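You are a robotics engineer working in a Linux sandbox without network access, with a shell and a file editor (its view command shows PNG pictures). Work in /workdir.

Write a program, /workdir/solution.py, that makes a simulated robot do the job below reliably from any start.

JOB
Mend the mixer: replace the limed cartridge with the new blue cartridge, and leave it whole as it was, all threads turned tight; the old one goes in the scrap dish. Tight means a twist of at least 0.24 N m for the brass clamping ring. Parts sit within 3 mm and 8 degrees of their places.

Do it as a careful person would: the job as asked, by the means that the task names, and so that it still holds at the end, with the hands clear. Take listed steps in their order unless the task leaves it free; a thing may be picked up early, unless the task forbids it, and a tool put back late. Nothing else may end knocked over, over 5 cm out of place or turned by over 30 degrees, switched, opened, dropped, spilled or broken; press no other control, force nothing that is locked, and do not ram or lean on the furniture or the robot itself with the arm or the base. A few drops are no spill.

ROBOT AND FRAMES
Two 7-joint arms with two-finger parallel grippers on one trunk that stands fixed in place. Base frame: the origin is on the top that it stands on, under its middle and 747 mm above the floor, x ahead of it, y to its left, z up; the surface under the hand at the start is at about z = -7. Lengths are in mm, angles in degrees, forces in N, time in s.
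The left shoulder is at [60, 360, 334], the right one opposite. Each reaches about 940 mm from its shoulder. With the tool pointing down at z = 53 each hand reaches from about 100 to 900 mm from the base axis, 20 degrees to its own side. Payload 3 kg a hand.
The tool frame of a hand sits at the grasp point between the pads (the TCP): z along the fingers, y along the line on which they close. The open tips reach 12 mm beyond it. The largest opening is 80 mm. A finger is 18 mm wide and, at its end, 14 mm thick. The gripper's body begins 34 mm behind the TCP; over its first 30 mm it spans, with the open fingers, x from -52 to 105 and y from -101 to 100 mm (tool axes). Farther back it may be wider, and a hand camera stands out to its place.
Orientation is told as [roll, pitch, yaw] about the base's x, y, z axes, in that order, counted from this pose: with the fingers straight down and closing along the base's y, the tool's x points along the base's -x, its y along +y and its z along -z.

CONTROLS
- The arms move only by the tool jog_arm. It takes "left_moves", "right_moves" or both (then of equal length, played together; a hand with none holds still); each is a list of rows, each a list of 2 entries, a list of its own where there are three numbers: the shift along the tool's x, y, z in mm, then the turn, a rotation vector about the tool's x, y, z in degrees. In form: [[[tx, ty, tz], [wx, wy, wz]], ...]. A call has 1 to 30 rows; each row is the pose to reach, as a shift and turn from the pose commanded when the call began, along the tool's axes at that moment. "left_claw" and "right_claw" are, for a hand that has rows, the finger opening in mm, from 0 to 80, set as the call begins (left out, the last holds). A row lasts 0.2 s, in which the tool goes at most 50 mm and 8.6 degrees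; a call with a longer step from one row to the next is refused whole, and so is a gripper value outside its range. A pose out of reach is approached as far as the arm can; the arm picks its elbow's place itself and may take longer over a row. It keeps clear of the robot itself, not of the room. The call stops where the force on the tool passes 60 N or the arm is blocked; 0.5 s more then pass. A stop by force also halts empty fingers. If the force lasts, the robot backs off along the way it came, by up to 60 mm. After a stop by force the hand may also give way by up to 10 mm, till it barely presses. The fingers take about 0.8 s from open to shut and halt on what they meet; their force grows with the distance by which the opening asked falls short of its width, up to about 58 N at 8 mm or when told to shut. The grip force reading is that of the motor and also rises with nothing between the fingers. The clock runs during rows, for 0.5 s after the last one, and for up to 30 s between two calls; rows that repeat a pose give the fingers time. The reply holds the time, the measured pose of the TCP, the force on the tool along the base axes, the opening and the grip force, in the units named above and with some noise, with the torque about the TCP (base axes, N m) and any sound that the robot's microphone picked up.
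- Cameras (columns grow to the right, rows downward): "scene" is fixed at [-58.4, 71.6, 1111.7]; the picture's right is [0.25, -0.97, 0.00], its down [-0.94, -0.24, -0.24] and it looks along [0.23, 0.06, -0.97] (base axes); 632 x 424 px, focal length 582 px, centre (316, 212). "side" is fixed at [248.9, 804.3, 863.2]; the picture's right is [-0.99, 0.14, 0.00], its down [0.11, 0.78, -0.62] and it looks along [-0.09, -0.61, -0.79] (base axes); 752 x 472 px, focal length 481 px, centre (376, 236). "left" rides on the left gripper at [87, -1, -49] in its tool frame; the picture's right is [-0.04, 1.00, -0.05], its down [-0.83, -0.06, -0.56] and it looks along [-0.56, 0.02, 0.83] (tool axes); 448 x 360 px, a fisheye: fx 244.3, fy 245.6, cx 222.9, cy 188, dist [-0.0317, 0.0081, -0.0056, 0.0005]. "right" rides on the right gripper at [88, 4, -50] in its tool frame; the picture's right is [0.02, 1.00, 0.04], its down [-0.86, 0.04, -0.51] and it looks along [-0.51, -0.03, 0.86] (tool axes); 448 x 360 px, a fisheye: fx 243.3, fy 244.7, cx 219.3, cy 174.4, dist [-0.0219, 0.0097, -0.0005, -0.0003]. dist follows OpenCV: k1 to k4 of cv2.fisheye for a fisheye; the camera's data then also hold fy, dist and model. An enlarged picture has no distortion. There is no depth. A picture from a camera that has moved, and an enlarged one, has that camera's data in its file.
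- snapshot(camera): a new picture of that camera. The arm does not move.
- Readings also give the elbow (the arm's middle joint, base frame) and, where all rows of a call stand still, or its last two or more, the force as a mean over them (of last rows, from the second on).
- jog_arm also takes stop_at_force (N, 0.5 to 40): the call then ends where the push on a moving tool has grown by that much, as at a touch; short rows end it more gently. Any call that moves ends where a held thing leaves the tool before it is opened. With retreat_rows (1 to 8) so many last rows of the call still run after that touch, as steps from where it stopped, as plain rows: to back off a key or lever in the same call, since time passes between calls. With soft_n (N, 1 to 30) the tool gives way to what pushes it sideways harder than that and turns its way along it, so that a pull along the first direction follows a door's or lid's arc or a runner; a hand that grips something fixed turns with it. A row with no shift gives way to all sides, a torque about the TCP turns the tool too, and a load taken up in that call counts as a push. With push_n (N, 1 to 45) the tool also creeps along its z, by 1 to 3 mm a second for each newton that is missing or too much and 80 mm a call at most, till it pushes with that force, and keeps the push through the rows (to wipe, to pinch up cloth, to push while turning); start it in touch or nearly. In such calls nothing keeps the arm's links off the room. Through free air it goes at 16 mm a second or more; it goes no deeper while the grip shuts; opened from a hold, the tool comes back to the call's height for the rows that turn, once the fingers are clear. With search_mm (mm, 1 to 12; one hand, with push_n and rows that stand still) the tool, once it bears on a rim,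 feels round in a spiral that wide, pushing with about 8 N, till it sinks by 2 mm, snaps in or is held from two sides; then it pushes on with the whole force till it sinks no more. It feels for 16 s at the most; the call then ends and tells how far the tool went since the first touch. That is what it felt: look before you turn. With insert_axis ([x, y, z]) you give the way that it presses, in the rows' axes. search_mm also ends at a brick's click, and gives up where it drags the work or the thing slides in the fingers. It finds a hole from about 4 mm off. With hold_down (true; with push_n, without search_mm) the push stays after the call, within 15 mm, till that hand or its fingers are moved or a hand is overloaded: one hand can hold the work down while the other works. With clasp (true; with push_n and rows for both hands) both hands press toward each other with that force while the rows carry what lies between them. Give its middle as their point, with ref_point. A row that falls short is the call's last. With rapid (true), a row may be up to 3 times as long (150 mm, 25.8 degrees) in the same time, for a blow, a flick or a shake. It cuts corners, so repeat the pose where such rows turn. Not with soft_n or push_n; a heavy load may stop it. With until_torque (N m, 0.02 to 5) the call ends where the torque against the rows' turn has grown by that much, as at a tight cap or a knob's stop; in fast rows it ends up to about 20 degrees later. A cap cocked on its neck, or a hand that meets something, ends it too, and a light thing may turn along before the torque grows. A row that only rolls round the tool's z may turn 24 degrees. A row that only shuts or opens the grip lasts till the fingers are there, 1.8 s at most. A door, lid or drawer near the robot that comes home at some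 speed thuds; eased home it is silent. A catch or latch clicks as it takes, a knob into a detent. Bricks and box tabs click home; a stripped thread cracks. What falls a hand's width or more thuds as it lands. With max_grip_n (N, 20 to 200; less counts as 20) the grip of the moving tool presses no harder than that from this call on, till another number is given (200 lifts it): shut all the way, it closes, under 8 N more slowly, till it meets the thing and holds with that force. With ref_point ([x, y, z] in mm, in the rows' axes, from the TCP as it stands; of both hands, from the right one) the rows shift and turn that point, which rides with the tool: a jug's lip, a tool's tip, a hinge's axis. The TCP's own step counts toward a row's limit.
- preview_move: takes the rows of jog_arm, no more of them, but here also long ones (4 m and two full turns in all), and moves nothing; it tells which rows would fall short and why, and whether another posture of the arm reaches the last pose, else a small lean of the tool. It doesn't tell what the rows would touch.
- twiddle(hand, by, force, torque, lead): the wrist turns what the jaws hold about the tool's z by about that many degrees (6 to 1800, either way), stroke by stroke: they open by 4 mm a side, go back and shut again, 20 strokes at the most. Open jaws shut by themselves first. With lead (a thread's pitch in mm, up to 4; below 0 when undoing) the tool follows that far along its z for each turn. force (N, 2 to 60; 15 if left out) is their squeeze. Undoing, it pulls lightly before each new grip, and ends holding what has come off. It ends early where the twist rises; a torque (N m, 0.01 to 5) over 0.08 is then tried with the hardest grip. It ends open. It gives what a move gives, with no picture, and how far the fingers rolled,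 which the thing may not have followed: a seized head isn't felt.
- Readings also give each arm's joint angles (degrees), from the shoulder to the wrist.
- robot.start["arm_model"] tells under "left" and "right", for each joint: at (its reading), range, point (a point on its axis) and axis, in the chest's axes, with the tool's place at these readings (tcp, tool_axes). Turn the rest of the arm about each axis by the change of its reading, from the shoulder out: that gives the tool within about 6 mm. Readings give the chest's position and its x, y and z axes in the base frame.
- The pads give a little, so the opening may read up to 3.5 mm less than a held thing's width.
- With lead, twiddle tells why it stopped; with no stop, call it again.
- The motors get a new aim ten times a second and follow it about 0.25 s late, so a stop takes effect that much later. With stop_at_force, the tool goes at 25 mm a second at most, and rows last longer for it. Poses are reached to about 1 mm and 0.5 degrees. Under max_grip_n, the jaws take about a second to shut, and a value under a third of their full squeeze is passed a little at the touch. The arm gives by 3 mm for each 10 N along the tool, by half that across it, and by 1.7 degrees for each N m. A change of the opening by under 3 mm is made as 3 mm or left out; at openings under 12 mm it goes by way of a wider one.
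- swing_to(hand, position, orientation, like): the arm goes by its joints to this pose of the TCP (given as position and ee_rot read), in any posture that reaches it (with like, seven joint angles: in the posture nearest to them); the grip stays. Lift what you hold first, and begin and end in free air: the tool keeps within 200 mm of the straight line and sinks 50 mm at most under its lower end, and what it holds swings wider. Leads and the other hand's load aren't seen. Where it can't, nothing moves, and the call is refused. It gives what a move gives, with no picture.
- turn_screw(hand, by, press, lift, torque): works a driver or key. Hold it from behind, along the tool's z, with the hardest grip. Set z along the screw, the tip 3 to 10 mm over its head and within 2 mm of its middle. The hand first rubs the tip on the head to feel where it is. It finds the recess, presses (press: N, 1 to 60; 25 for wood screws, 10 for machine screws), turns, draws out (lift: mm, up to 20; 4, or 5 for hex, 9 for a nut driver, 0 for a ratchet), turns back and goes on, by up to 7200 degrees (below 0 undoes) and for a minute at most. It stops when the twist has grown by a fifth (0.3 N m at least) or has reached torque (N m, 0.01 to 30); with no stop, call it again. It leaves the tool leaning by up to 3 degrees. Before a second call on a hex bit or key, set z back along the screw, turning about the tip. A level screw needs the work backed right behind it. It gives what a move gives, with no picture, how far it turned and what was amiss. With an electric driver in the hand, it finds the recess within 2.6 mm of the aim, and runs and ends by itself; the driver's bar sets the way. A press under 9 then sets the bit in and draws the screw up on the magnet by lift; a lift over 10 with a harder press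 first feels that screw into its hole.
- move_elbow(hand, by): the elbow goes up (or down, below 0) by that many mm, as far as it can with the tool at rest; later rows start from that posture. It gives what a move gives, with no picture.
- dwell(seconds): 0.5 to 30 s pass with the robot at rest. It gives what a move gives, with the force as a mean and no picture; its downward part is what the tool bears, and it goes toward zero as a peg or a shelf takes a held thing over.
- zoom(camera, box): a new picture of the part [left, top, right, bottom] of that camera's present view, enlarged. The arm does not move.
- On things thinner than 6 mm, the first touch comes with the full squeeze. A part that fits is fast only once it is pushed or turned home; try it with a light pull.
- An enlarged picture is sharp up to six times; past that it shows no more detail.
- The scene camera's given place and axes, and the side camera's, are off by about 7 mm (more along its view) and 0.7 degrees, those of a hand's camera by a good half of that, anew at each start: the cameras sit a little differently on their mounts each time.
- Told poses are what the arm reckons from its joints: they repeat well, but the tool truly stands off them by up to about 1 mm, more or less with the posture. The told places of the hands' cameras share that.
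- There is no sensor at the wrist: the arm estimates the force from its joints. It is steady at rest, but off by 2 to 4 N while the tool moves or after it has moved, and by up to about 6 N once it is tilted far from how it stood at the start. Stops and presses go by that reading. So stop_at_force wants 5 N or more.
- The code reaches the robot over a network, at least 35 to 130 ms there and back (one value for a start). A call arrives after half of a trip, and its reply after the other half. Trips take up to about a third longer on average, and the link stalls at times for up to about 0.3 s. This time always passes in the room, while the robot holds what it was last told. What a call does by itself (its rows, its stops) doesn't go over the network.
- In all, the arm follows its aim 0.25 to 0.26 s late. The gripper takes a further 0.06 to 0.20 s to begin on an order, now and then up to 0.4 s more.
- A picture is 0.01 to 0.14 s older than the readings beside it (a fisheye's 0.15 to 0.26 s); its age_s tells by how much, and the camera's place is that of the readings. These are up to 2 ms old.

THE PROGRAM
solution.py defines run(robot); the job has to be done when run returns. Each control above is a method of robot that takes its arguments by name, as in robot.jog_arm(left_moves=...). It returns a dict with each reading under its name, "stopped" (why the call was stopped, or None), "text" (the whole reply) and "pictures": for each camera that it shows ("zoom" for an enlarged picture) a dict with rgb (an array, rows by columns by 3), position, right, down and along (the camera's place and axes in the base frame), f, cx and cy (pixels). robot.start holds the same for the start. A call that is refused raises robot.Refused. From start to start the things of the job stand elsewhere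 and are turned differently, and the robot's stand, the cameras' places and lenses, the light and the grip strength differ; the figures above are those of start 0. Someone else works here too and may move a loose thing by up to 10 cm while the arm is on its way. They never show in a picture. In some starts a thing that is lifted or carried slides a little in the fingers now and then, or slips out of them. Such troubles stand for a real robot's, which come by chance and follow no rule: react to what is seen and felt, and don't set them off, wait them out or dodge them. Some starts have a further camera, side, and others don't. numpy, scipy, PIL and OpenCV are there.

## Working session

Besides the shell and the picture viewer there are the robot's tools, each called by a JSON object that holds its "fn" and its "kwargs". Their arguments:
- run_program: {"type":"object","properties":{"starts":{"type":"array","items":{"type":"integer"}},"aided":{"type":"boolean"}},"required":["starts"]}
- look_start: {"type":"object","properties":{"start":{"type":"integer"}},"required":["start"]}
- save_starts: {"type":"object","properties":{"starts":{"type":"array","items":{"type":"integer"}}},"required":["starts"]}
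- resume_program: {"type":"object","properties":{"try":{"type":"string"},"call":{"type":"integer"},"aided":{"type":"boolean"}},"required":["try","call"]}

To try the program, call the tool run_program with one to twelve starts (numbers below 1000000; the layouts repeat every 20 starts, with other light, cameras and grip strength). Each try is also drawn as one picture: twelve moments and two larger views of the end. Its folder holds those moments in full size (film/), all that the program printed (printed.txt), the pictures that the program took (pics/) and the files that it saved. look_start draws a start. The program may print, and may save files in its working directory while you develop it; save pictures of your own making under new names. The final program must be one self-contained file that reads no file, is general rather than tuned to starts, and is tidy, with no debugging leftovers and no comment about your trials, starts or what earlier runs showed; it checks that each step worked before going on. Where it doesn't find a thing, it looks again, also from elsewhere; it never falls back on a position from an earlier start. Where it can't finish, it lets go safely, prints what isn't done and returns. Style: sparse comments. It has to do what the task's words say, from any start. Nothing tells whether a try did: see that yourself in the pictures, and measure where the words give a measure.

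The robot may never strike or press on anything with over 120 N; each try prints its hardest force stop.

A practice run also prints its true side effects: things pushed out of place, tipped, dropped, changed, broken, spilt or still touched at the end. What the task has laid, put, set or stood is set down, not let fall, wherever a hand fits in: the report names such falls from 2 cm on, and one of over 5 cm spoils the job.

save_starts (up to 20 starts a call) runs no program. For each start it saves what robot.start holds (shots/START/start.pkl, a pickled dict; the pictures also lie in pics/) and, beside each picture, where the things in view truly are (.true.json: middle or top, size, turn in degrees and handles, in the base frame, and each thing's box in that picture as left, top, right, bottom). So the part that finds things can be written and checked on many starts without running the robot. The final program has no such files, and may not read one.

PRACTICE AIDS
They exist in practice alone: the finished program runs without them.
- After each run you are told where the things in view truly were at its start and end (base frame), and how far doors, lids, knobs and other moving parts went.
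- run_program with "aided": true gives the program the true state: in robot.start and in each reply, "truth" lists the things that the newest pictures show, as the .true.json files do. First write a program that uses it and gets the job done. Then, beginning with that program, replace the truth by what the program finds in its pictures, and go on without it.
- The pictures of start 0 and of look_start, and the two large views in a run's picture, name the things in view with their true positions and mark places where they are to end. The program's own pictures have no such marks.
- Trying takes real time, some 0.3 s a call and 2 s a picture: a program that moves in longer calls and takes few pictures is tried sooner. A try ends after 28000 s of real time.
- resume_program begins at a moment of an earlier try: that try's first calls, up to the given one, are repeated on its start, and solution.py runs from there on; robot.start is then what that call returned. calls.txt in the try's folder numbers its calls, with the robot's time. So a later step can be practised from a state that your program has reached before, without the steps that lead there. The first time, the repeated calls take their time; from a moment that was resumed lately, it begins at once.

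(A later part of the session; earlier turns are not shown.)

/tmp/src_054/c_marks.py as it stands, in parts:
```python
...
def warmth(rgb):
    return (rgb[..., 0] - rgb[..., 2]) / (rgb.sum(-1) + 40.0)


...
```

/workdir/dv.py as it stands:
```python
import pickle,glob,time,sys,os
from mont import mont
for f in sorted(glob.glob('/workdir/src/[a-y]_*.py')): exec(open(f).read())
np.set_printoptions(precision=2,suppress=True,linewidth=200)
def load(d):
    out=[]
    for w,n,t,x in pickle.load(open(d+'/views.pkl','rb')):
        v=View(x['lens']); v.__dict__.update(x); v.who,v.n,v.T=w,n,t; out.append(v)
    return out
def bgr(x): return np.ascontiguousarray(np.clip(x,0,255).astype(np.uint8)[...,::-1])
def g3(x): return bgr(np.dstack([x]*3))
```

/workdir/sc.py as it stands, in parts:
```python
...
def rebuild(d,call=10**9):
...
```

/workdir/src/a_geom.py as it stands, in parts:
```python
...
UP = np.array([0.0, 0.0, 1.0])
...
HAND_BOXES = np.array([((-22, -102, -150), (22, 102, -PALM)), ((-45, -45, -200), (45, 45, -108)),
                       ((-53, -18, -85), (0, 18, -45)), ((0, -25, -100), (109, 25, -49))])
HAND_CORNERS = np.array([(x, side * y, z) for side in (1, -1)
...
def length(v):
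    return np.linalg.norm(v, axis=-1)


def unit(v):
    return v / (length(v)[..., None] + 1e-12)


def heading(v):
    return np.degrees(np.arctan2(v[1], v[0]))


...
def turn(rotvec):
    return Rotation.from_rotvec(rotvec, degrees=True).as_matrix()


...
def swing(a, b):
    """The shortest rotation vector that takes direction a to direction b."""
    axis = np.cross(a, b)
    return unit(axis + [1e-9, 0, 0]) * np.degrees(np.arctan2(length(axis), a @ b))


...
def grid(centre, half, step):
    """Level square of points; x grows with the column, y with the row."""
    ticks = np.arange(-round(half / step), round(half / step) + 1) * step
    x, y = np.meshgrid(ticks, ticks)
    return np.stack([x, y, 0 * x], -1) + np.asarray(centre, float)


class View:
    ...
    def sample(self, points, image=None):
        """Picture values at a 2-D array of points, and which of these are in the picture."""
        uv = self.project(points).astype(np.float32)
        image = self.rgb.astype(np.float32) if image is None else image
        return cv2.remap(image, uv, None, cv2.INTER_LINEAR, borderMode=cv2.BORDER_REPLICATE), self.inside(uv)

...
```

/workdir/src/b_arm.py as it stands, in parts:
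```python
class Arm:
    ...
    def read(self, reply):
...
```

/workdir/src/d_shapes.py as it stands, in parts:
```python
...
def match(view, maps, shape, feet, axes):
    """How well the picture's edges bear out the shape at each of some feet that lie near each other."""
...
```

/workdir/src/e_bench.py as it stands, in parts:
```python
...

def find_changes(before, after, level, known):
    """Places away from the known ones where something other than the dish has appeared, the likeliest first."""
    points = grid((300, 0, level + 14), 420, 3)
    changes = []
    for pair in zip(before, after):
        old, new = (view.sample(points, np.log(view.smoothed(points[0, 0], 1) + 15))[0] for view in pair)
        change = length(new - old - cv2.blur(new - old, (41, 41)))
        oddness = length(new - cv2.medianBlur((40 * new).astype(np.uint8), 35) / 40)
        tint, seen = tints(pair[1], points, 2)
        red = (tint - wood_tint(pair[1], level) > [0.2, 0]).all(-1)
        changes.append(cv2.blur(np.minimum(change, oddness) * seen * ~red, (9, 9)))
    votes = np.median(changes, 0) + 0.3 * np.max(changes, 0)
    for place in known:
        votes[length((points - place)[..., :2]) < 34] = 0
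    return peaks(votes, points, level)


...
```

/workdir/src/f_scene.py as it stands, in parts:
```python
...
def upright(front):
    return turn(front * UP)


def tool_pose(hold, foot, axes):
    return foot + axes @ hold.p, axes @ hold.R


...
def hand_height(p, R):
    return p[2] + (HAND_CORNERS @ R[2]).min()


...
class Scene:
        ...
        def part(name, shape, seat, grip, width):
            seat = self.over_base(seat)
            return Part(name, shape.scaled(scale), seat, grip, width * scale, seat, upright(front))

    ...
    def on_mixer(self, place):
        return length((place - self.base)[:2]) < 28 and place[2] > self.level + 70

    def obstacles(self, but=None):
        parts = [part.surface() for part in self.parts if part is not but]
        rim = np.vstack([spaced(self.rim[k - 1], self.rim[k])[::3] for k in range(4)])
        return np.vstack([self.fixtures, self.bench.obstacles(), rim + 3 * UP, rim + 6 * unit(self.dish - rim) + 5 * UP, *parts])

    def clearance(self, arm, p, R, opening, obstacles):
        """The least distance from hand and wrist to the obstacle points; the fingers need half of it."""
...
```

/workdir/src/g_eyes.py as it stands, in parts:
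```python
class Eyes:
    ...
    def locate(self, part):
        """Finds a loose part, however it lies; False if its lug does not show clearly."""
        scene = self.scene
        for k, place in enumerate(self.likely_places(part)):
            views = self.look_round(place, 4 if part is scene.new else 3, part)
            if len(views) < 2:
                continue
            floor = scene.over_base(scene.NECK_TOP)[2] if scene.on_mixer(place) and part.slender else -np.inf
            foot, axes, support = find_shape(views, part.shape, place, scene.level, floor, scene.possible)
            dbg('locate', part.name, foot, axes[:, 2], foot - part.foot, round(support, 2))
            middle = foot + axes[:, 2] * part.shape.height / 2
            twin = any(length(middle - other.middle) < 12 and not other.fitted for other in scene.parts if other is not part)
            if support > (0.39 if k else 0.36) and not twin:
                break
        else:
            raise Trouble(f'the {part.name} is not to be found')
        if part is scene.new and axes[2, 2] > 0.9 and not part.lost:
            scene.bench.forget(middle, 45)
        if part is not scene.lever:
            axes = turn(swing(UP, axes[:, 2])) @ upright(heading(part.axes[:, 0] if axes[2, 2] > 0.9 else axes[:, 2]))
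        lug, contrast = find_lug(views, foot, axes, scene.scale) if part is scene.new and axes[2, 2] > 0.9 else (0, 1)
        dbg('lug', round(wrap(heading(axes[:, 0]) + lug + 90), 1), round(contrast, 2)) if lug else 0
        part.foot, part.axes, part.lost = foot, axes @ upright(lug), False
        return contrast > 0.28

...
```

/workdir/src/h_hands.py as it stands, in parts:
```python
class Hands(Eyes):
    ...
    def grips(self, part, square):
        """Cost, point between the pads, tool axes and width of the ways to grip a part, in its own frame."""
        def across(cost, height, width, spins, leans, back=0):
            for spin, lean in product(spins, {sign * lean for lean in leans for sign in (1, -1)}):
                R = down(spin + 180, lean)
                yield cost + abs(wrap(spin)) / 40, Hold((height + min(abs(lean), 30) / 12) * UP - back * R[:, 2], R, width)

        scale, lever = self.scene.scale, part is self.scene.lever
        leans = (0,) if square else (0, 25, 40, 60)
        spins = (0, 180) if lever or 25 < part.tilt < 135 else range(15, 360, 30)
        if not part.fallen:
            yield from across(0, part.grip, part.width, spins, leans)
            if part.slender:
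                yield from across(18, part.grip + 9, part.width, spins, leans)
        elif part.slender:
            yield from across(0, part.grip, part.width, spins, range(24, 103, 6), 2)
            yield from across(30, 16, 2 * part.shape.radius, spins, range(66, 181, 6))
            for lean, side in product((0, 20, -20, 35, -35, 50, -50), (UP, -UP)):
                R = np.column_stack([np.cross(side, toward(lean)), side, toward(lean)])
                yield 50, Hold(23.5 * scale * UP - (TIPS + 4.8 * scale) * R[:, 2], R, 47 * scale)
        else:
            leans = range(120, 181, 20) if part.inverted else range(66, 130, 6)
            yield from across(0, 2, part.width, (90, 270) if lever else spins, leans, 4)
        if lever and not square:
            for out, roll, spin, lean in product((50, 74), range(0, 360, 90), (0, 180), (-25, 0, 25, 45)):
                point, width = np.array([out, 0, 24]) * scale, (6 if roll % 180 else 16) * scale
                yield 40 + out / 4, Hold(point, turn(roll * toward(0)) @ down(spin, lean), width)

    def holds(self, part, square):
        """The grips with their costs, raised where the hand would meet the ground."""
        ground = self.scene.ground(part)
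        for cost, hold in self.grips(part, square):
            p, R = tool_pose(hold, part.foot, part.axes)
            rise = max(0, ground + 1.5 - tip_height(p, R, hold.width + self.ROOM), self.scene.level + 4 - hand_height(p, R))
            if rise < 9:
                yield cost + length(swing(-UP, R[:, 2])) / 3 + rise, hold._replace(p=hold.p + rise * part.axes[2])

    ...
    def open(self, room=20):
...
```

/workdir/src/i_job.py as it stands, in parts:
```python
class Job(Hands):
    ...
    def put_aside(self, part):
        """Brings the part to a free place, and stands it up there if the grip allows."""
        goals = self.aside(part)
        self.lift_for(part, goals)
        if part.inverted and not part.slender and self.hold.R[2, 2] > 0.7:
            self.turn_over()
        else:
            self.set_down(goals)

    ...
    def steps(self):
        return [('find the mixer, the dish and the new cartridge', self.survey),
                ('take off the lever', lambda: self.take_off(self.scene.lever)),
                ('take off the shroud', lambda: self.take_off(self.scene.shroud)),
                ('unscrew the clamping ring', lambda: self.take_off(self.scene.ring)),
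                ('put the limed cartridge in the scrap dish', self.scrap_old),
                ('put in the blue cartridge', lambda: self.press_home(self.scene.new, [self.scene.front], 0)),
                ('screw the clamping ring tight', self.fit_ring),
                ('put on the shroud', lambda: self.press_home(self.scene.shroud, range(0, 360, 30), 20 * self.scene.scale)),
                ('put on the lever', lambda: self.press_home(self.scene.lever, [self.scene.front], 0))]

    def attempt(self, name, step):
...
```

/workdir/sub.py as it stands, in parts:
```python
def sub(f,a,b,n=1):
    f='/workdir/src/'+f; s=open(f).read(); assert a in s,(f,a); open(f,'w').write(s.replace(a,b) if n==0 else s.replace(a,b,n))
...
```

View /tmp/m.png

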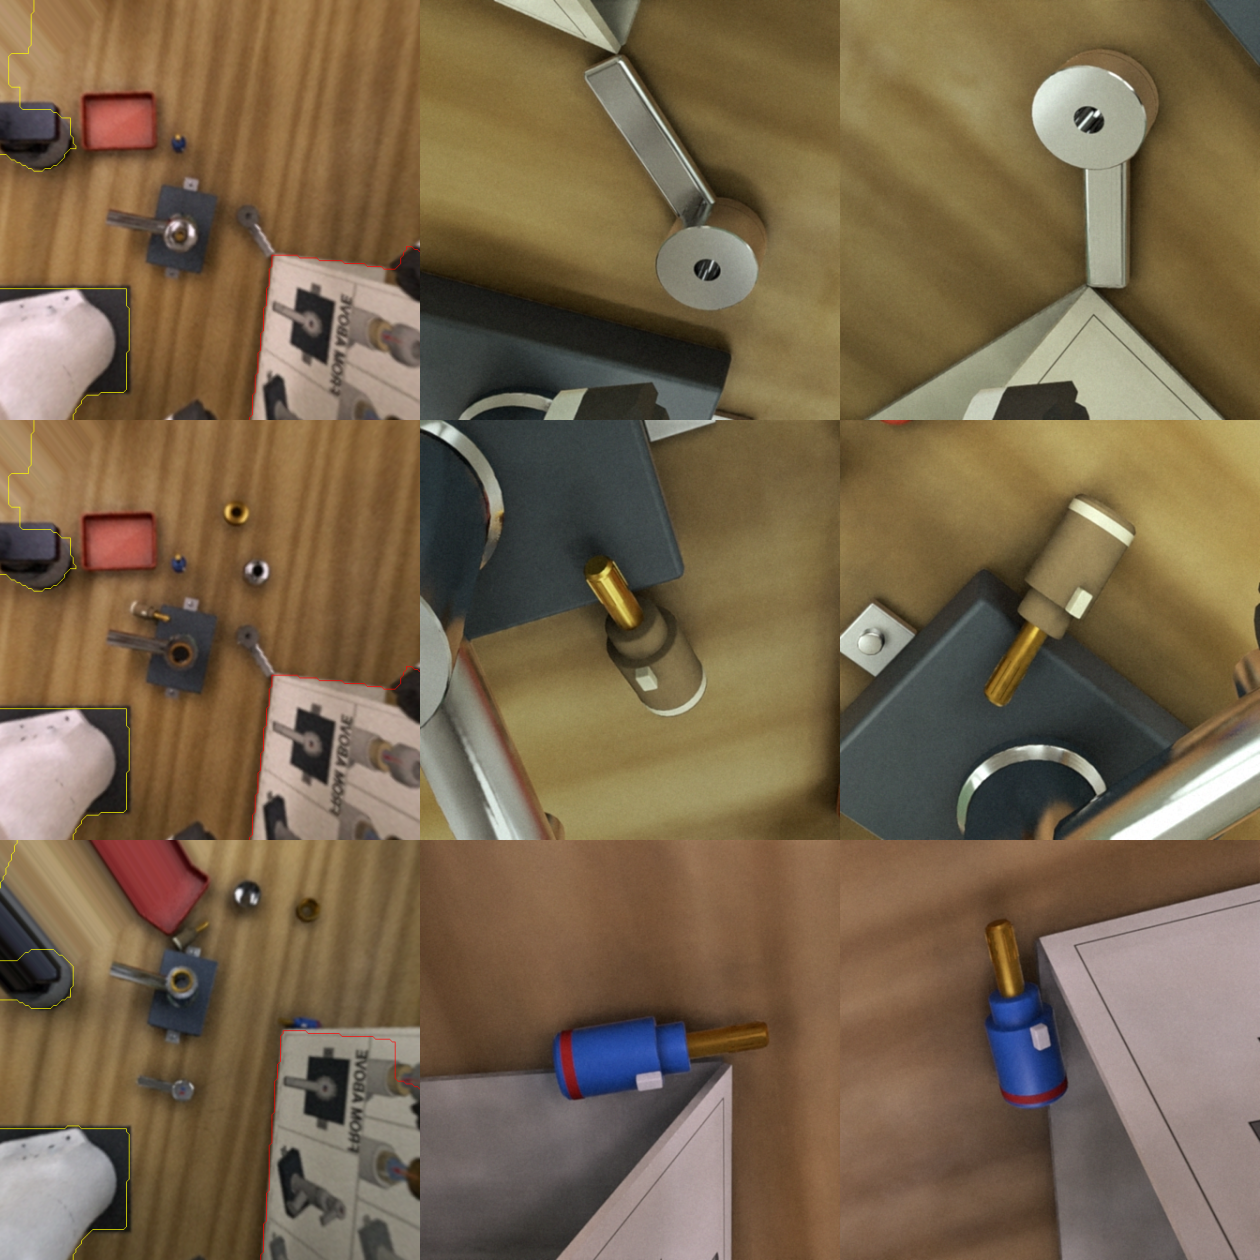

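```bash
cd /workdir && cat > t35.py <<'E'
from sc import *
def why(h,part,only=lambda hold:True):
    sc,arm=h.scene,h.arm; obs=sc.obstacles(part)
    for cost,hold in h.holds(part,False):
        if not only(hold): continue
        p,R=tool_pose(hold,part.foot,part.axes); near=obs[length(obs-p)<330]
        c=[sc.clearance(arm,p,R,hold.width+14,o[None]) for o in near]; k=np.argmin(c)
        print(round(hold.width),R[:,2].round(1),R[:,0].round(1),'clear %.0f'%c[k],near[k].round(),((near[k]-p)@R).round(),'head %.0f'%(hand_height(p,R)-sc.level))
if __name__=='__main__':
    h,sc,arm,V=rebuild('059_start74',412); part=sc.old; ax=unit(np.array([.88,.27,.37])); part.foot=np.array([165,88,5.5]); part.axes=turn(swing(UP,ax))@upright(heading(ax))
    why(h,part,lambda hold:hold.width>40)
E
python3 t35.py
```

```text
45 [ 0.4  0.1 -0.9] [-0.3  1.   0. ] clear -2 [161. 151.  95.] [ 61.  25. -61.] head 30
45 [ 0.4  0.1 -0.9] [ 0.3 -1.  -0. ] clear -2 [152. 135.  95.] [-48. -12. -66.] head 30
45 [ 0.2  0.4 -0.9] [-0.4  0.9  0.3] clear -2 [133. 131.  95.] [ 78.  -6. -50.] head 21
45 [ 0.2  0.4 -0.9] [ 0.4 -0.9 -0.3] clear 1 [92. 21. 16.] [ 25. 102. -39.] head 21
45 [ 0.4 -0.2 -0.9] [-0.2  0.9 -0.3] clear -2 [228. 152.  95.] [ 22.  84. -48.] head 21
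45 [ 0.4 -0.2 -0.9] [ 0.2 -0.9  0.3] clear -2 [228. 152.  95.] [-22. -84. -48.] head 21
45 [ 0.1  0.6 -0.8] [-0.4  0.7  0.5] clear -2 [114.  20.  16.] [-21. -82. -41.] head 12
45 [ 0.1  0.6 -0.8] [ 0.4 -0.7 -0.5] clear -2 [202. -46.  16.] [108.  22. -72.] head 9
45 [ 0.5 -0.5 -0.8] [-0.   0.8 -0.5] clear -2 [228. 152.  95.] [  5.  84. -51.] head 9
45 [ 0.5 -0.5 -0.8] [ 0.  -0.8  0.5] clear -2 [228. 152.  95.] [ -5. -84. -51.] head 12
45 [ 0.   0.8 -0.6] [-0.5  0.5  0.7] clear -2 [136.  19.  16.] [-19. -64. -43.] head 4
45 [ 0.5 -0.7 -0.6] [-0.1 -0.7  0.7] clear -2 [228. 152.  95.] [ 10. -83. -48.] head 4
```

```bash
cd /workdir && cat > /tmp/p.py <<'E'
import sys; sys.path.insert(0,'/workdir')
from sub import *
sub('a_geom.py','((0, -25, -100), (109, 25, -49))])','((0, -15, -100), (80, 15, -70)), ((73, -25, -88), (109, 25, -49))])')
sub('h_hands.py','product((0, 20, -20, 35, -35, 50, -50), (UP, -UP))','product((*range(-36, 37, 9), 50, -50), (UP, -UP))')
sub('h_hands.py','''        spins = (0, 180) if lever or 25 < part.tilt < 135 else range(15, 360, 30)
''','''        spins = (0, 180) if 25 < part.tilt < 135 else range(15, 360, 30)
        if lever and not part.inverted:
            spins = (90, 270) if part.fallen else (0, 180) if square else (0, 30, 150, 180, 210, 330)
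''')
sub('h_hands.py','(90, 270) if lever else spins, leans, 4)','spins, leans, 4)')
sub('h_hands.py','''                yield cost + length(swing(-UP, R[:, 2])) / 3 + rise, hold''','''                cost += 100 * (part.inverted and not self.can_pass_on(part, hold))
                yield cost + length(swing(-UP, R[:, 2])) / 3 + rise, hold''')
sub('h_hands.py','''    def holds(self''','''    def can_pass_on(self, part, hold):
        """Whether the hold leaves the top of the part free for the other hand."""
        return not part.slender and hold.R[2, 2] > 0.7 and (part is not self.scene.lever or abs(hold.R[0, 1]) > 0.9)

    def holds(self''')
sub('i_job.py','if part.inverted and not part.slender and self.hold.R[2, 2] > 0.7:','if self.can_pass_on(part, self.hold):')
sub('g_eyes.py','''            if support > (0.39 if k else 0.36) and not twin:''','''            mistaken = part.slender and is_blue(views, foot + 21 * axes[:, 2]) != (part is scene.new)
            if support > (0.39 if k or part.lost else 0.36) and not twin and (scene.on_mixer(middle) or not mistaken):''')
sub('e_bench.py','''def find_changes(''','''def is_blue(views, point):
    return np.median([warmth(view.sample(grid(point, 4, 2))[0]) for view in views]) < -0.12


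def find_changes(''')
sub('i_job.py','''[self.scene.front], 0))]
''','''[self.scene.front], 0)),
                ('see that the limed cartridge is still in the dish', self.scrap_old)]
''')
E
python3 /tmp/p.py; python3 - <<'E'
from dv import *
import re
o={'blue':[],'limed':[]}
for d in sorted(glob.glob('runs/05[3-9]*')):
    if not os.path.exists(d+'/views.pkl'): continue
    V=load(d); L=open(d+'/log.txt').read().split('\n'); n=0
    for l in L:
        if re.match(r'\d',l): n=int(l.split()[0])
        m=re.match(r'#### locate (blue|limed) cartridge \[(.*?)\] \[(.*?)\].* (\S+)$',l)
        if m and float(m[4])>.42:
            f,a=(np.array(m[k].split(),float) for k in (2,3))
            if f[2]>60: continue
            vs=[v for v in V if v.n<=n][-3:]; o[m[1]].append(np.median([warmth(v.sample(grid(f+21*a,4,2))[0]) for v in vs]))
for k in o: x=np.sort(o[k]); print(k,len(x),x[:6],x[-12:])
E
(echo "SALT,COUNT,NAMES=0,1,['lever','shroud','ring','old','new']"; cat e_drop2.py) > e.py; sh b.sh e.py
```

```text
blue 86 [-0.4  -0.39 -0.38 -0.38 -0.37 -0.37] [-0.26 -0.26 -0.26 -0.25 -0.25 -0.24 -0.22  0.12  0.12  0.13  0.13  0.13]
limed 53 [-0.37 -0.34 -0.33  0.07  0.07  0.07] [0.15 0.15 0.15 0.16 0.16 0.16 0.16 0.16 0.16 0.18 0.18 0.18]
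```

{"fn": "run_program", "kwargs": {"starts": [78,79,80,81,82,83,84,85], "aided": true}}

```text
start 78: the program ran to its end; ended at 1010 s after 638 calls; force stops 0; side effects: mixer worn was dropped, not set down; picture: runs/060_start78/film.png
truly, at the start (base frame, mm): blue cartridge middle [315.0, 83.0, 35.0], turned 138.0 degrees; chrome shroud middle [234.0, 79.0, 119.0], turned -80.0 degrees; mixer lever middle [201.0, 73.0, 152.0], turned -80.0 degrees; scrap dish top [208.0, -132.0, 1.0], turned -31.0 degrees; basin mixer leaflet middle [460.0, 337.0, 137.0], turned -77.0 degrees
truly, at the end (base frame, mm): blue cartridge middle [453.0, -169.0, 35.0], turned -120.0 degrees; brass clamping ring middle [475.0, -59.0, 4.0], turned -157.0 degrees; chrome shroud middle [340.0, -165.0, 9.0], turned 160.0 degrees; mixer lever middle [330.0, -60.0, 10.0], turned -80.0 degrees; limed cartridge middle [126.0, 92.0, 9.0], turned -60.0 degrees; scrap dish top [208.0, -132.0, 1.0], turned -31.0 degrees; red scrap dish middle [208.0, -132.0, 8.0], turned -31.0 degrees
le sh ri old FAIL bl bl
calls 638 time 1010.0

start 79: the program ran to its end; ended at 2605 s after 1154 calls; force stops 0; side effects: mixer cartridge was dropped, not set down; picture: runs/060_start79/film.png
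truly, at the start (base frame, mm): blue cartridge middle [153.0, 62.0, 32.0], turned -121.0 degrees; chrome shroud middle [310.0, 47.0, 116.0], turned -83.0 degrees; mixer lever middle [275.0, 43.0, 151.0], turned -83.0 degrees; scrap dish top [412.0, -185.0, -3.0], turned -77.0 degrees; basin mixer leaflet middle [556.0, 479.0, 135.0], turned -83.0 degrees; red scrap dish middle [412.0, -185.0, 4.0], turned -77.0 degrees
truly, at the end (base frame, mm): blue cartridge middle [356.0, -6.0, 59.0], turned -153.0 degrees; brass clamping ring middle [470.0, 96.0, 0.0], turned 59.0 degrees; chrome shroud middle [290.0, -115.0, 6.0], turned 42.0 degrees; mixer lever middle [226.0, 202.0, 7.0], turned -83.0 degrees; limed cartridge middle [405.0, -185.0, 10.0], turned 91.0 degrees; scrap dish top [409.0, -185.0, -3.0], turned -77.0 degrees; red scrap dish middle [409.0, -185.0, 4.0], turned -77.0 degrees
le sh ri old bl blue  FAIL
calls 1154 time 2604.6

start 80: the program ran to its end; ended at 1577 s after 919 calls; force stops 0; side effects: mixer worn was dropped, not set down; picture: runs/060_start80/film.png
truly, at the start (base frame, mm): blue cartridge middle [252.0, 161.0, 33.0], turned -74.0 degrees; chrome shroud middle [199.0, 77.0, 119.0], turned -77.0 degrees; mixer lever middle [165.0, 69.0, 153.0], turned -77.0 degrees; scrap dish top [76.0, -139.0, -3.0], turned 12.0 degrees; basin mixer leaflet middle [474.0, 401.0, 122.0], turned -86.0 degrees
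truly, at the end (base frame, mm): blue cartridge middle [500.0, 12.0, 33.0], turned 149.0 degrees; brass clamping ring middle [405.0, -95.0, 0.0], turned 179.0 degrees; chrome shroud middle [389.0, 20.0, 5.0], turned -140.0 degrees; mixer lever middle [270.0, -57.0, 7.0], turned -77.0 degrees; limed cartridge middle [57.0, 11.0, 5.0], turned -5.0 degrees; scrap dish top [76.0, -139.0, -3.0], turned 12.0 degrees; basin mixer leaflet middle [474.0, 401.0, 122.0], turned -86.0 degrees
le sh ri old FAIL bl bl
calls 919 time 1577.1

start 81: the program ran to its end; ended at 1048 s after 654 calls; force stops 0; side effects: mixer worn was dropped, not set down; picture: runs/060_start81/film.png
truly, at the start (base frame, mm): blue cartridge middle [325.0, 117.0, 29.0], turned -107.0 degrees; chrome shroud middle [260.0, 152.0, 105.0], turned -80.0 degrees; mixer lever middle [230.0, 147.0, 135.0], turned -80.0 degrees; scrap dish top [151.0, -195.0, -2.0], turned -88.0 degrees; basin mixer leaflet middle [580.0, 387.0, 126.0], turned -78.0 degrees
truly, at the end (base frame, mm): blue cartridge middle [316.0, -108.0, 29.0], turned 149.0 degrees; brass clamping ring middle [480.0, 5.0, 1.0], turned 38.0 degrees; chrome shroud middle [370.0, -15.0, 6.0], turned 150.0 degrees; mixer lever middle [229.0, -20.0, 7.0], turned -81.0 degrees; limed cartridge middle [182.0, -213.0, 10.0], turned 3.0 degrees; scrap dish top [151.0, -196.0, -2.0], turned -88.0 degrees; red scrap dish middle [151.0, -196.0, 5.0], turned -88.0 degrees
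le sh ri old bl bl
calls 654 time 1048.2

start 82: the program ran to its end; ended at 780 s after 518 calls; force stops 0; side effects: none; picture: runs/060_start82/film.png
truly, at the start (base frame, mm): blue cartridge middle [105.0, 138.0, 28.0], turned -75.0 degrees; chrome shroud middle [266.0, 206.0, 111.0], turned -82.0 degrees; mixer lever middle [232.0, 201.0, 145.0], turned -82.0 degrees; scrap dish top [211.0, -18.0, -6.0], turned -132.0 degrees; basin mixer leaflet middle [512.0, 592.0, 114.0], turned -67.0 degrees
truly, at the end (base frame, mm): blue cartridge middle [471.0, 58.0, 28.0], turned 32.0 degrees; brass clamping ring middle [361.0, 70.0, -3.0], turned -92.0 degrees; chrome shroud middle [426.0, 165.0, 2.0], turned -90.0 degrees; mixer lever middle [372.0, -268.0, 4.0], turned -146.0 degrees; limed cartridge middle [211.0, -15.0, 6.0], turned 60.0 degrees; scrap dish top [211.0, -18.0, -6.0], turned -132.0 degrees; red scrap dish middle [211.0, -18.0, 1.0], turned -132.0 degrees
lever OFF-FAIL sh ri old bl bl
calls 518 time 780.3

start 83: the program ran to its end; ended at 701 s after 484 calls; force stops 0; side effects: none; picture: runs/060_start83/film.png
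truly, at the start (base frame, mm): blue cartridge middle [342.0, 18.0, 32.0], turned -160.0 degrees; chrome shroud middle [302.0, 124.0, 106.0], turned -93.0 degrees; mixer lever middle [272.0, 126.0, 136.0], turned -93.0 degrees; scrap dish top [208.0, -175.0, 2.0], turned -99.0 degrees; basin mixer leaflet middle [605.0, 281.0, 127.0], turned -113.0 degrees
truly, at the end (base frame, mm): blue cartridge middle [254.0, -34.0, 32.0], turned -150.0 degrees; brass clamping ring middle [331.0, -125.0, 4.0], turned -176.0 degrees; chrome shroud middle [451.0, -69.0, 8.0], turned -114.0 degrees; mixer lever middle [220.0, 276.0, 10.0], turned -93.0 degrees; limed cartridge middle [208.0, -174.0, 12.0], turned 90.0 degrees; scrap dish top [208.0, -175.0, 2.0], turned -99.0 degrees; red scrap dish middle [208.0, -175.0, 8.0], turned -99.0 degrees
le sh ri old bl bl
calls 484 time 701.4

start 84: the program ran to its end; ended at 1343 s after 701 calls; force stops 1, the hardest at 60 N; side effects: mixer worn was dropped, not set down; picture: runs/060_start84/film.png
truly, at the start (base frame, mm): blue cartridge middle [244.0, 48.0, 34.0], turned 164.0 degrees; chrome shroud middle [304.0, 216.0, 115.0], turned -87.0 degrees; mixer lever middle [271.0, 214.0, 148.0], turned -87.0 degrees; scrap dish top [257.0, -73.0, 0.0], turned -105.0 degrees; basin mixer leaflet middle [621.0, 606.0, 128.0], turned -103.0 degrees
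truly, at the end (base frame, mm): blue cartridge middle [386.0, -18.0, 34.0], turned 150.0 degrees; brass clamping ring middle [535.0, 96.0, 3.0], turned -119.0 degrees; chrome shroud middle [317.0, 71.0, 8.0], turned 138.0 degrees; mixer lever middle [393.0, 71.0, 9.0], turned -65.0 degrees; limed cartridge middle [247.0, 128.0, 10.0], turned 80.0 degrees; scrap dish top [257.0, -73.0, 0.0], turned -105.0 degrees; red scrap dish middle [257.0, -73.0, 7.0], turned -105.0 degrees
le shroud OFF-FAIL ri old FAIL bl bl
calls 701 time 1342.8

start 85: the program ran to its end; ended at 858 s after 617 calls; force stops 0; side effects: none; picture: runs/060_start85/film.png
truly, at the start (base frame, mm): blue cartridge middle [207.0, -163.0, 37.0], turned 34.0 degrees; chrome shroud middle [259.0, 57.0, 116.0], turned -77.0 degrees; mixer lever middle [228.0, 50.0, 148.0], turned -77.0 degrees; scrap dish top [406.0, 95.0, 4.0], turned -162.0 degrees; basin mixer leaflet middle [477.0, 521.0, 131.0], turned -86.0 degrees
truly, at the end (base frame, mm): blue cartridge middle [351.0, -180.0, 37.0], turned 90.0 degrees; brass clamping ring middle [471.0, -30.0, 6.0], turned 57.0 degrees; chrome shroud middle [250.0, 226.0, 12.0], turned -60.0 degrees; mixer lever middle [341.0, -78.0, 13.0], turned -68.0 degrees; limed cartridge middle [408.0, 101.0, 17.0], turned -149.0 degrees; scrap dish top [417.0, 103.0, 4.0], turned -157.0 degrees; red scrap dish middle [417.0, 103.0, 11.0], turned -157.0 degrees
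le sh ri old bl bl
calls 617 time 858.3
```

```bash
cd /workdir; ls; wc -l src/*.py; cat b.sh; ls runs | tail -20
```

```text
__pycache__
b.sh
ba.py
base.py
dv.py
e.py
e_drop.py
e_drop2.py
e_mini.py
e_next.py
e_offsets.py
ev.py
exp_lib.py
last.sh
lg.sh
mont.py
pics
rep.sh
runs
sc.py
shots
show.py
solution.py
src
start0
sub.py
t1.py
t10.py
t11.py
t12.py
t13.py
t14.py
t15.py
t2.py
t3.py
t30.py
t31.py
t32.py
t33.py
t34.py
t35.py
t4.py
t5.py
t6.py
t7.py
t8.py
t9.py
t_marks.py
  139 src/a_geom.py
  164 src/b_arm.py
   67 src/c_marks.py
  214 src/d_shapes.py
  127 src/e_bench.py
  175 src/f_scene.py
  184 src/g_eyes.py
  268 src/h_hands.py
  236 src/i_job.py
   55 src/z_dev.py
 1629 total
cd /workdir; cat src/[a-y]_*.py $1 src/z_dev.py > solution.py; python3 -m py_compile solution.py
055_start71
056_start74
056_start75
056_start76
056_start77
057_start71
058_start74
058_start75
058_start76
058_start77
059_start74
059_start77
060_start78
060_start79
060_start80
060_start81
060_start82
060_start83
060_start84
060_start85
```

```bash
cd /workdir; cat src/a_geom.py src/b_arm.py
```

```text
"""Replace the cartridge of a basin mixer. Lengths are in mm, angles in degrees, forces in N."""
import time
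from collections import namedtuple
from contextlib import suppress
from dataclasses import dataclass
from itertools import chain, product

import cv2
import numpy as np
from scipy.optimize import least_squares
from scipy.spatial.distance import cdist
from scipy.spatial.transform import Rotation

UP = np.array([0.0, 0.0, 1.0])
FINGERS_DOWN = np.diag([-1.0, 1.0, -1.0])
WRIST, PALM, TIPS = 207.0, 34.0, 12.0
HAND_BOXES = np.array([((-22, -102, -150), (22, 102, -PALM)), ((-45, -45, -200), (45, 45, -108)),
                       ((-53, -18, -85), (0, 18, -45)), ((0, -15, -100), (80, 15, -70)), ((73, -25, -88), (109, 25, -49))])
HAND_CORNERS = np.array([(x, side * y, z) for side in (1, -1)
                         for x, y, z in ((-52, 20, -47), (-18, 101, -36), (18, 101, -36), (94, 25, -48), (108, 25, -70))])


class Trouble(Exception):
    """A step did not work."""


class OutOfReach(Trouble):
    """The arm fell short of a pose."""


def wrap(angle):
    return (angle + 180.0) % 360.0 - 180.0


def length(v):
    return np.linalg.norm(v, axis=-1)


def unit(v):
    return v / (length(v)[..., None] + 1e-12)


def heading(v):
    return np.degrees(np.arctan2(v[1], v[0]))


def toward(angle):
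    return np.array([np.cos(np.radians(angle)), np.sin(np.radians(angle)), 0.0])


def at_height(p, z):
    return np.array([p[0], p[1], z], float)


def turn(rotvec):
    return Rotation.from_rotvec(rotvec, degrees=True).as_matrix()


def rotvec_of(R):
    return Rotation.from_matrix(R).as_rotvec(degrees=True)


def swing(a, b):
    """The shortest rotation vector that takes direction a to direction b."""
    axis = np.cross(a, b)
    return unit(axis + [1e-9, 0, 0]) * np.degrees(np.arctan2(length(axis), a @ b))


def down(yaw, pitch=0.0, roll=0.0):
    """Tool axes; a positive pitch leans the hand away from its camera's side."""
    return Rotation.from_euler('xyz', [roll, pitch, yaw], degrees=True).as_matrix() @ FINGERS_DOWN


def grid(centre, half, step):
    """Level square of points; x grows with the column, y with the row."""
    ticks = np.arange(-round(half / step), round(half / step) + 1) * step
    x, y = np.meshgrid(ticks, ticks)
    return np.stack([x, y, 0 * x], -1) + np.asarray(centre, float)


class View:
    """A picture with its camera."""

    def __init__(self, picture):
        self.lens = picture
        self.rgb = picture['rgb']
        self.eye = np.array(picture['position'], float)
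        self.axes = np.array([picture['right'], picture['down'], picture['along']], float).T
        self.tool = None
        self.opening = None

    def mounted(self, mount):
        p, R = self.tool
        self.eye, self.axes = p + R @ mount[0], R @ mount[1]
        return self

    def project(self, points):
        lens = self.lens
        local = (np.asarray(points, float) - self.eye) @ self.axes
        xy, z = local[..., :2], local[..., 2]
        if lens.get('model') == 'fisheye':
            radius = length(xy) + 1e-9
            t = np.arctan2(radius, np.maximum(z, 1e-3))
            gain = t * np.polyval([*lens['dist'][::-1], 1.0], t * t) / radius
        else:
            gain = 1.0 / np.maximum(z, 1e-3)
        return xy * gain[..., None] * [lens['f'], lens.get('fy', lens['f'])] + [lens['cx'], lens['cy']]

    def inside(self, uv):
        rows, columns = self.rgb.shape[:2]
        return (uv > 1).all(-1) & (uv < [columns - 2, rows - 2]).all(-1)

    def behind_hand(self, points):
        if self.tool is None:
            return np.zeros(points.shape[:-1], bool)
        p, R = self.tool
        eye, local = (self.eye - p) @ R, (points - p) @ R
        hidden = False
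        for x in (32.0, 10.0, 0.0, -10.0):
            crossing = eye + (local - eye) * (eye[0] - x) / np.maximum(eye[0] - local[..., :1], 1e-3)
            out, z = np.abs(crossing[..., 1]) - self.opening / 2, crossing[..., 2]
            finger = (x < 20) & (z < TIPS + 1) & (out > -0.3) & (out < 20 - z / 2)
            hidden = hidden | (local[..., 0] < x) & (finger | (z < -PALM))
        return hidden

    def sample(self, points, image=None):
        """Picture values at a 2-D array of points, and which of these are in the picture."""
        uv = self.project(points).astype(np.float32)
        image = self.rgb.astype(np.float32) if image is None else image
        return cv2.remap(image, uv, None, cv2.INTER_LINEAR, borderMode=cv2.BORDER_REPLICATE), self.inside(uv)

    def pixels_per_mm(self, point):
        a, b = self.project([point, point + self.axes[:, 0]])
        return float(length(a - b))

    def smoothed(self, point, mm):
        sigma = np.clip(mm * self.pixels_per_mm(point), 0.6, 12.0)
        return cv2.GaussianBlur(self.rgb.astype(np.float32), (0, 0), sigma)


class Arm:
    SETTLING = 0.4

    def __init__(self, robot, hand):
        self.robot, self.hand = robot, hand
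        self.side = 1 if hand == 'left' else -1
        self.shoulder = at_height(robot.start['arm_model'][hand]['point'][0], 0.0)
        self.heard = ''
        self.read(robot.start)
        self.aim = self.p, self.R
        self.lens = robot.start['pictures'][hand]
        told = View(self.lens)
        self.told_mount = self.mount = (self.R.T @ (told.eye - self.p), self.R.T @ told.axes)

    def read(self, reply):
        self.reply = reply
        self.p = np.array(reply[self.hand + '_position'], float)
        roll, pitch, yaw = reply[self.hand + '_ee_rot']
        self.R = down(yaw, pitch, roll)
        self.force = np.array(reply[self.hand + '_force'], float)
        self.width = reply[self.hand + '_grip_width']
        self.torque = reply[self.hand + '_wrist_torque'][2]
        self.elbow = np.array(reply[self.hand + '_elbow'], float)
        self.stopped = reply['stopped']
        self.heard += str(reply.get('heard', ''))

    def rows(self, poses):
        p0, R0 = self.aim
        return {self.hand + '_moves': [[(R0.T @ (p - p0)).tolist(), rotvec_of(R0.T @ R).tolist()] for p, R in poses]}

    def follow(self, poses, claw=None, **options):
        """Passes through the poses; False if the arm was stopped on the way."""
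        if claw is not None:
            options[self.hand + '_claw'] = float(np.clip(claw, 0, 80))
        for first in range(0, len(poses), 30):
            chunk = poses[first:first + 30]
            self.read(self.robot.jog_arm(**self.rows(chunk), **options))
            self.aim = (self.p, self.R) if self.stopped or 'push_n' in options else chunk[-1]
            if self.stopped:
                return False
        return True

    def wait(self, rows=1, claw=None, **options):
        self.follow([self.aim] * rows, claw, **options)

    def shift(self, by, step=25.0, claw=None, **options):
        (p, R), count = self.aim, max(1, int(np.ceil(length(by) / step)))
        return self.follow([(p + by * k / count, R) for k in range(1, count + 1)], claw, **options)

    def rock(self, p, R, sway):
        self.follow([(p + side * sway * R[:, 1], R) for side in ((0, 1, 1, 0, -1, -1, 0) if sway else (0,))])

    def twist(self, angle, rise=0.0, step=20.0, **options):
        """Turns clockwise about the upright through the TCP."""
        (p, R), count = self.aim, max(1, int(np.ceil(abs(angle) / step)))
        shares = np.arange(1, count + 1) / count
        return self.follow([(p + rise * k * UP, turn(-angle * k * UP) @ R) for k in shares], **options)

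    def polar(self, p, R):
        """A pose as bearing and distance from the shoulder, height, wrist angle from mid-range, and lean."""
        lean = swing(-UP, R[:, 2])
        yaw = heading(-(turn(-lean) @ R)[:, 0])
        out = p - self.shoulder
        return np.array([heading(out), length(out[:2]), p[2], wrap(yaw - self.mid_yaw(p)), *lean[:2]])

    def pose_of(self, polar):
        p = self.shoulder + polar[1] * toward(polar[0]) + polar[2] * UP
        return p, turn([*polar[4:], 0.0]) @ down(polar[3] + self.mid_yaw(p))

    def mid_yaw(self, p):
        return heading(p - self.shoulder) - 45.0 * self.side

    def route(self, p, R, over=None, step=40.0, start=None):
        """Poses round the shoulder that keep the wrist in range, by way of the height over."""
        corners = [self.polar(*(start or self.aim)), self.polar(p, R)]
        if over is not None:
            raised = [np.r_[c[:2], max(c[2], over), c[3:]] for c in corners]
            corners = [corners[0], *raised, corners[1]]
        poses = []
        for a, b in zip(corners, corners[1:]):
            d = b - a
            way = length([np.radians(d[0]) * max(a[1], b[1]), d[1], d[2]])
            angle = length([d[0] + d[3], 1.3 * d[4], 1.3 * d[5]])
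            count = int(np.ceil(max(way / step, angle / 7.5)))
            poses += [self.pose_of(a + d * k / count) for k in range(1, count + 1)]
        return poses + [(p, R)]

    def reaches(self, *stops, over=220):
        if any(abs(self.polar(*stop)[3]) > 148 for stop in stops):
            return False
        legs = [self.route(*stop, over, start=start) for start, stop in zip((self.aim, *stops), stops)]
        poses = [pose for leg in legs for pose in leg[::-int(np.ceil(len(leg) / 15))][::-1]]
        try:
            return 'fall short' not in self.robot.preview_move(**self.rows(poses))['text']
        except self.robot.Refused:
            return False

    def touches(self, p, R, force, step):
        """Moves on till something stops the hand twice in the same place."""
        for k in range(5):
            before = self.p
            if self.follow(self.route(p, R, step=step), stop_at_force=force):
                return False
            if k and length(self.p - before) < 0.8 or 'left the tool' in self.stopped:
                break
            step = min(step, 2.0)
        return True

    def miss(self, p, R):
        return max(length(p - self.p), length(rotvec_of(self.R.T @ R)))

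    def go(self, p, R=None, over=None, claw=None, step=40.0, within=3.0):
        """A move through free air."""
        R = self.aim[1] if R is None else R
        for _ in range(2):
            if not self.follow(self.route(p, R, over, step), claw):
                raise Trouble(f'the {self.hand} hand was {self.stopped}')
            if self.miss(p, R) < 3:
                break
            self.aim, over = (self.p, self.R), None
        else:
            raise OutOfReach(f'the {self.hand} hand cannot get to {np.round(p)}')
        for _ in range(4):
            if self.miss(p, R) < within:
                break
            self.follow([(p + 0.5 * (p - self.p), turn(0.5 * rotvec_of(R @ self.R.T)) @ R)])
            self.aim = p, R

    def relax(self):
        """Brings the elbow upright again if it has wandered to one side."""
        out = unit((self.p - WRIST * self.R[:, 2] - self.shoulder) * [1, 1, 0])
        if abs(np.cross(out, self.elbow - self.shoulder)[2]) > 70:
            self.shift(max(0, 360 - self.p[2]) * UP, 35)
            with suppress(self.robot.Refused):
                self.read(self.robot.swing_to(hand=self.hand, position=[380, 100 * self.side, 380], orientation=[0, 0, -84 * self.side],
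                                              like=[-39 * self.side, -25, 0, 137, 0, 70, 45 * self.side]))
            self.aim = self.p, self.R

    def view_of(self, picture):
        view = View(picture)
        R = view.axes @ self.told_mount[1].T
        view.tool, view.opening = (view.eye - R @ self.told_mount[0], R), self.width
        return view.mounted(self.mount)

    def snapshot(self):
        time.sleep(self.SETTLING)
        return self.view_of(self.robot.snapshot(camera=self.hand)['pictures'][self.hand])

    def look(self, point, size):
        time.sleep(self.SETTLING)
        camera = View(self.lens)
        camera.tool = self.p, self.R
        return self.view_of(enlarge(self.robot, self.hand, camera.mounted(self.mount), point, size))


def enlarge(robot, name, camera, point, size):
    """An enlarged picture, about size mm wide, round a point."""
    rows, columns = camera.rgb.shape[:2]
    half = np.clip(camera.lens['f'] * np.arctan(size / 2 / length(point - camera.eye)), 16, rows / 2)
    u, v = np.clip(camera.project(point), half, [columns - half, rows - half])
    box = [float(edge) for edge in (u - half, v - half, u + half, v + half)]
    return robot.zoom(camera=name, box=box)['pictures']['zoom']
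```

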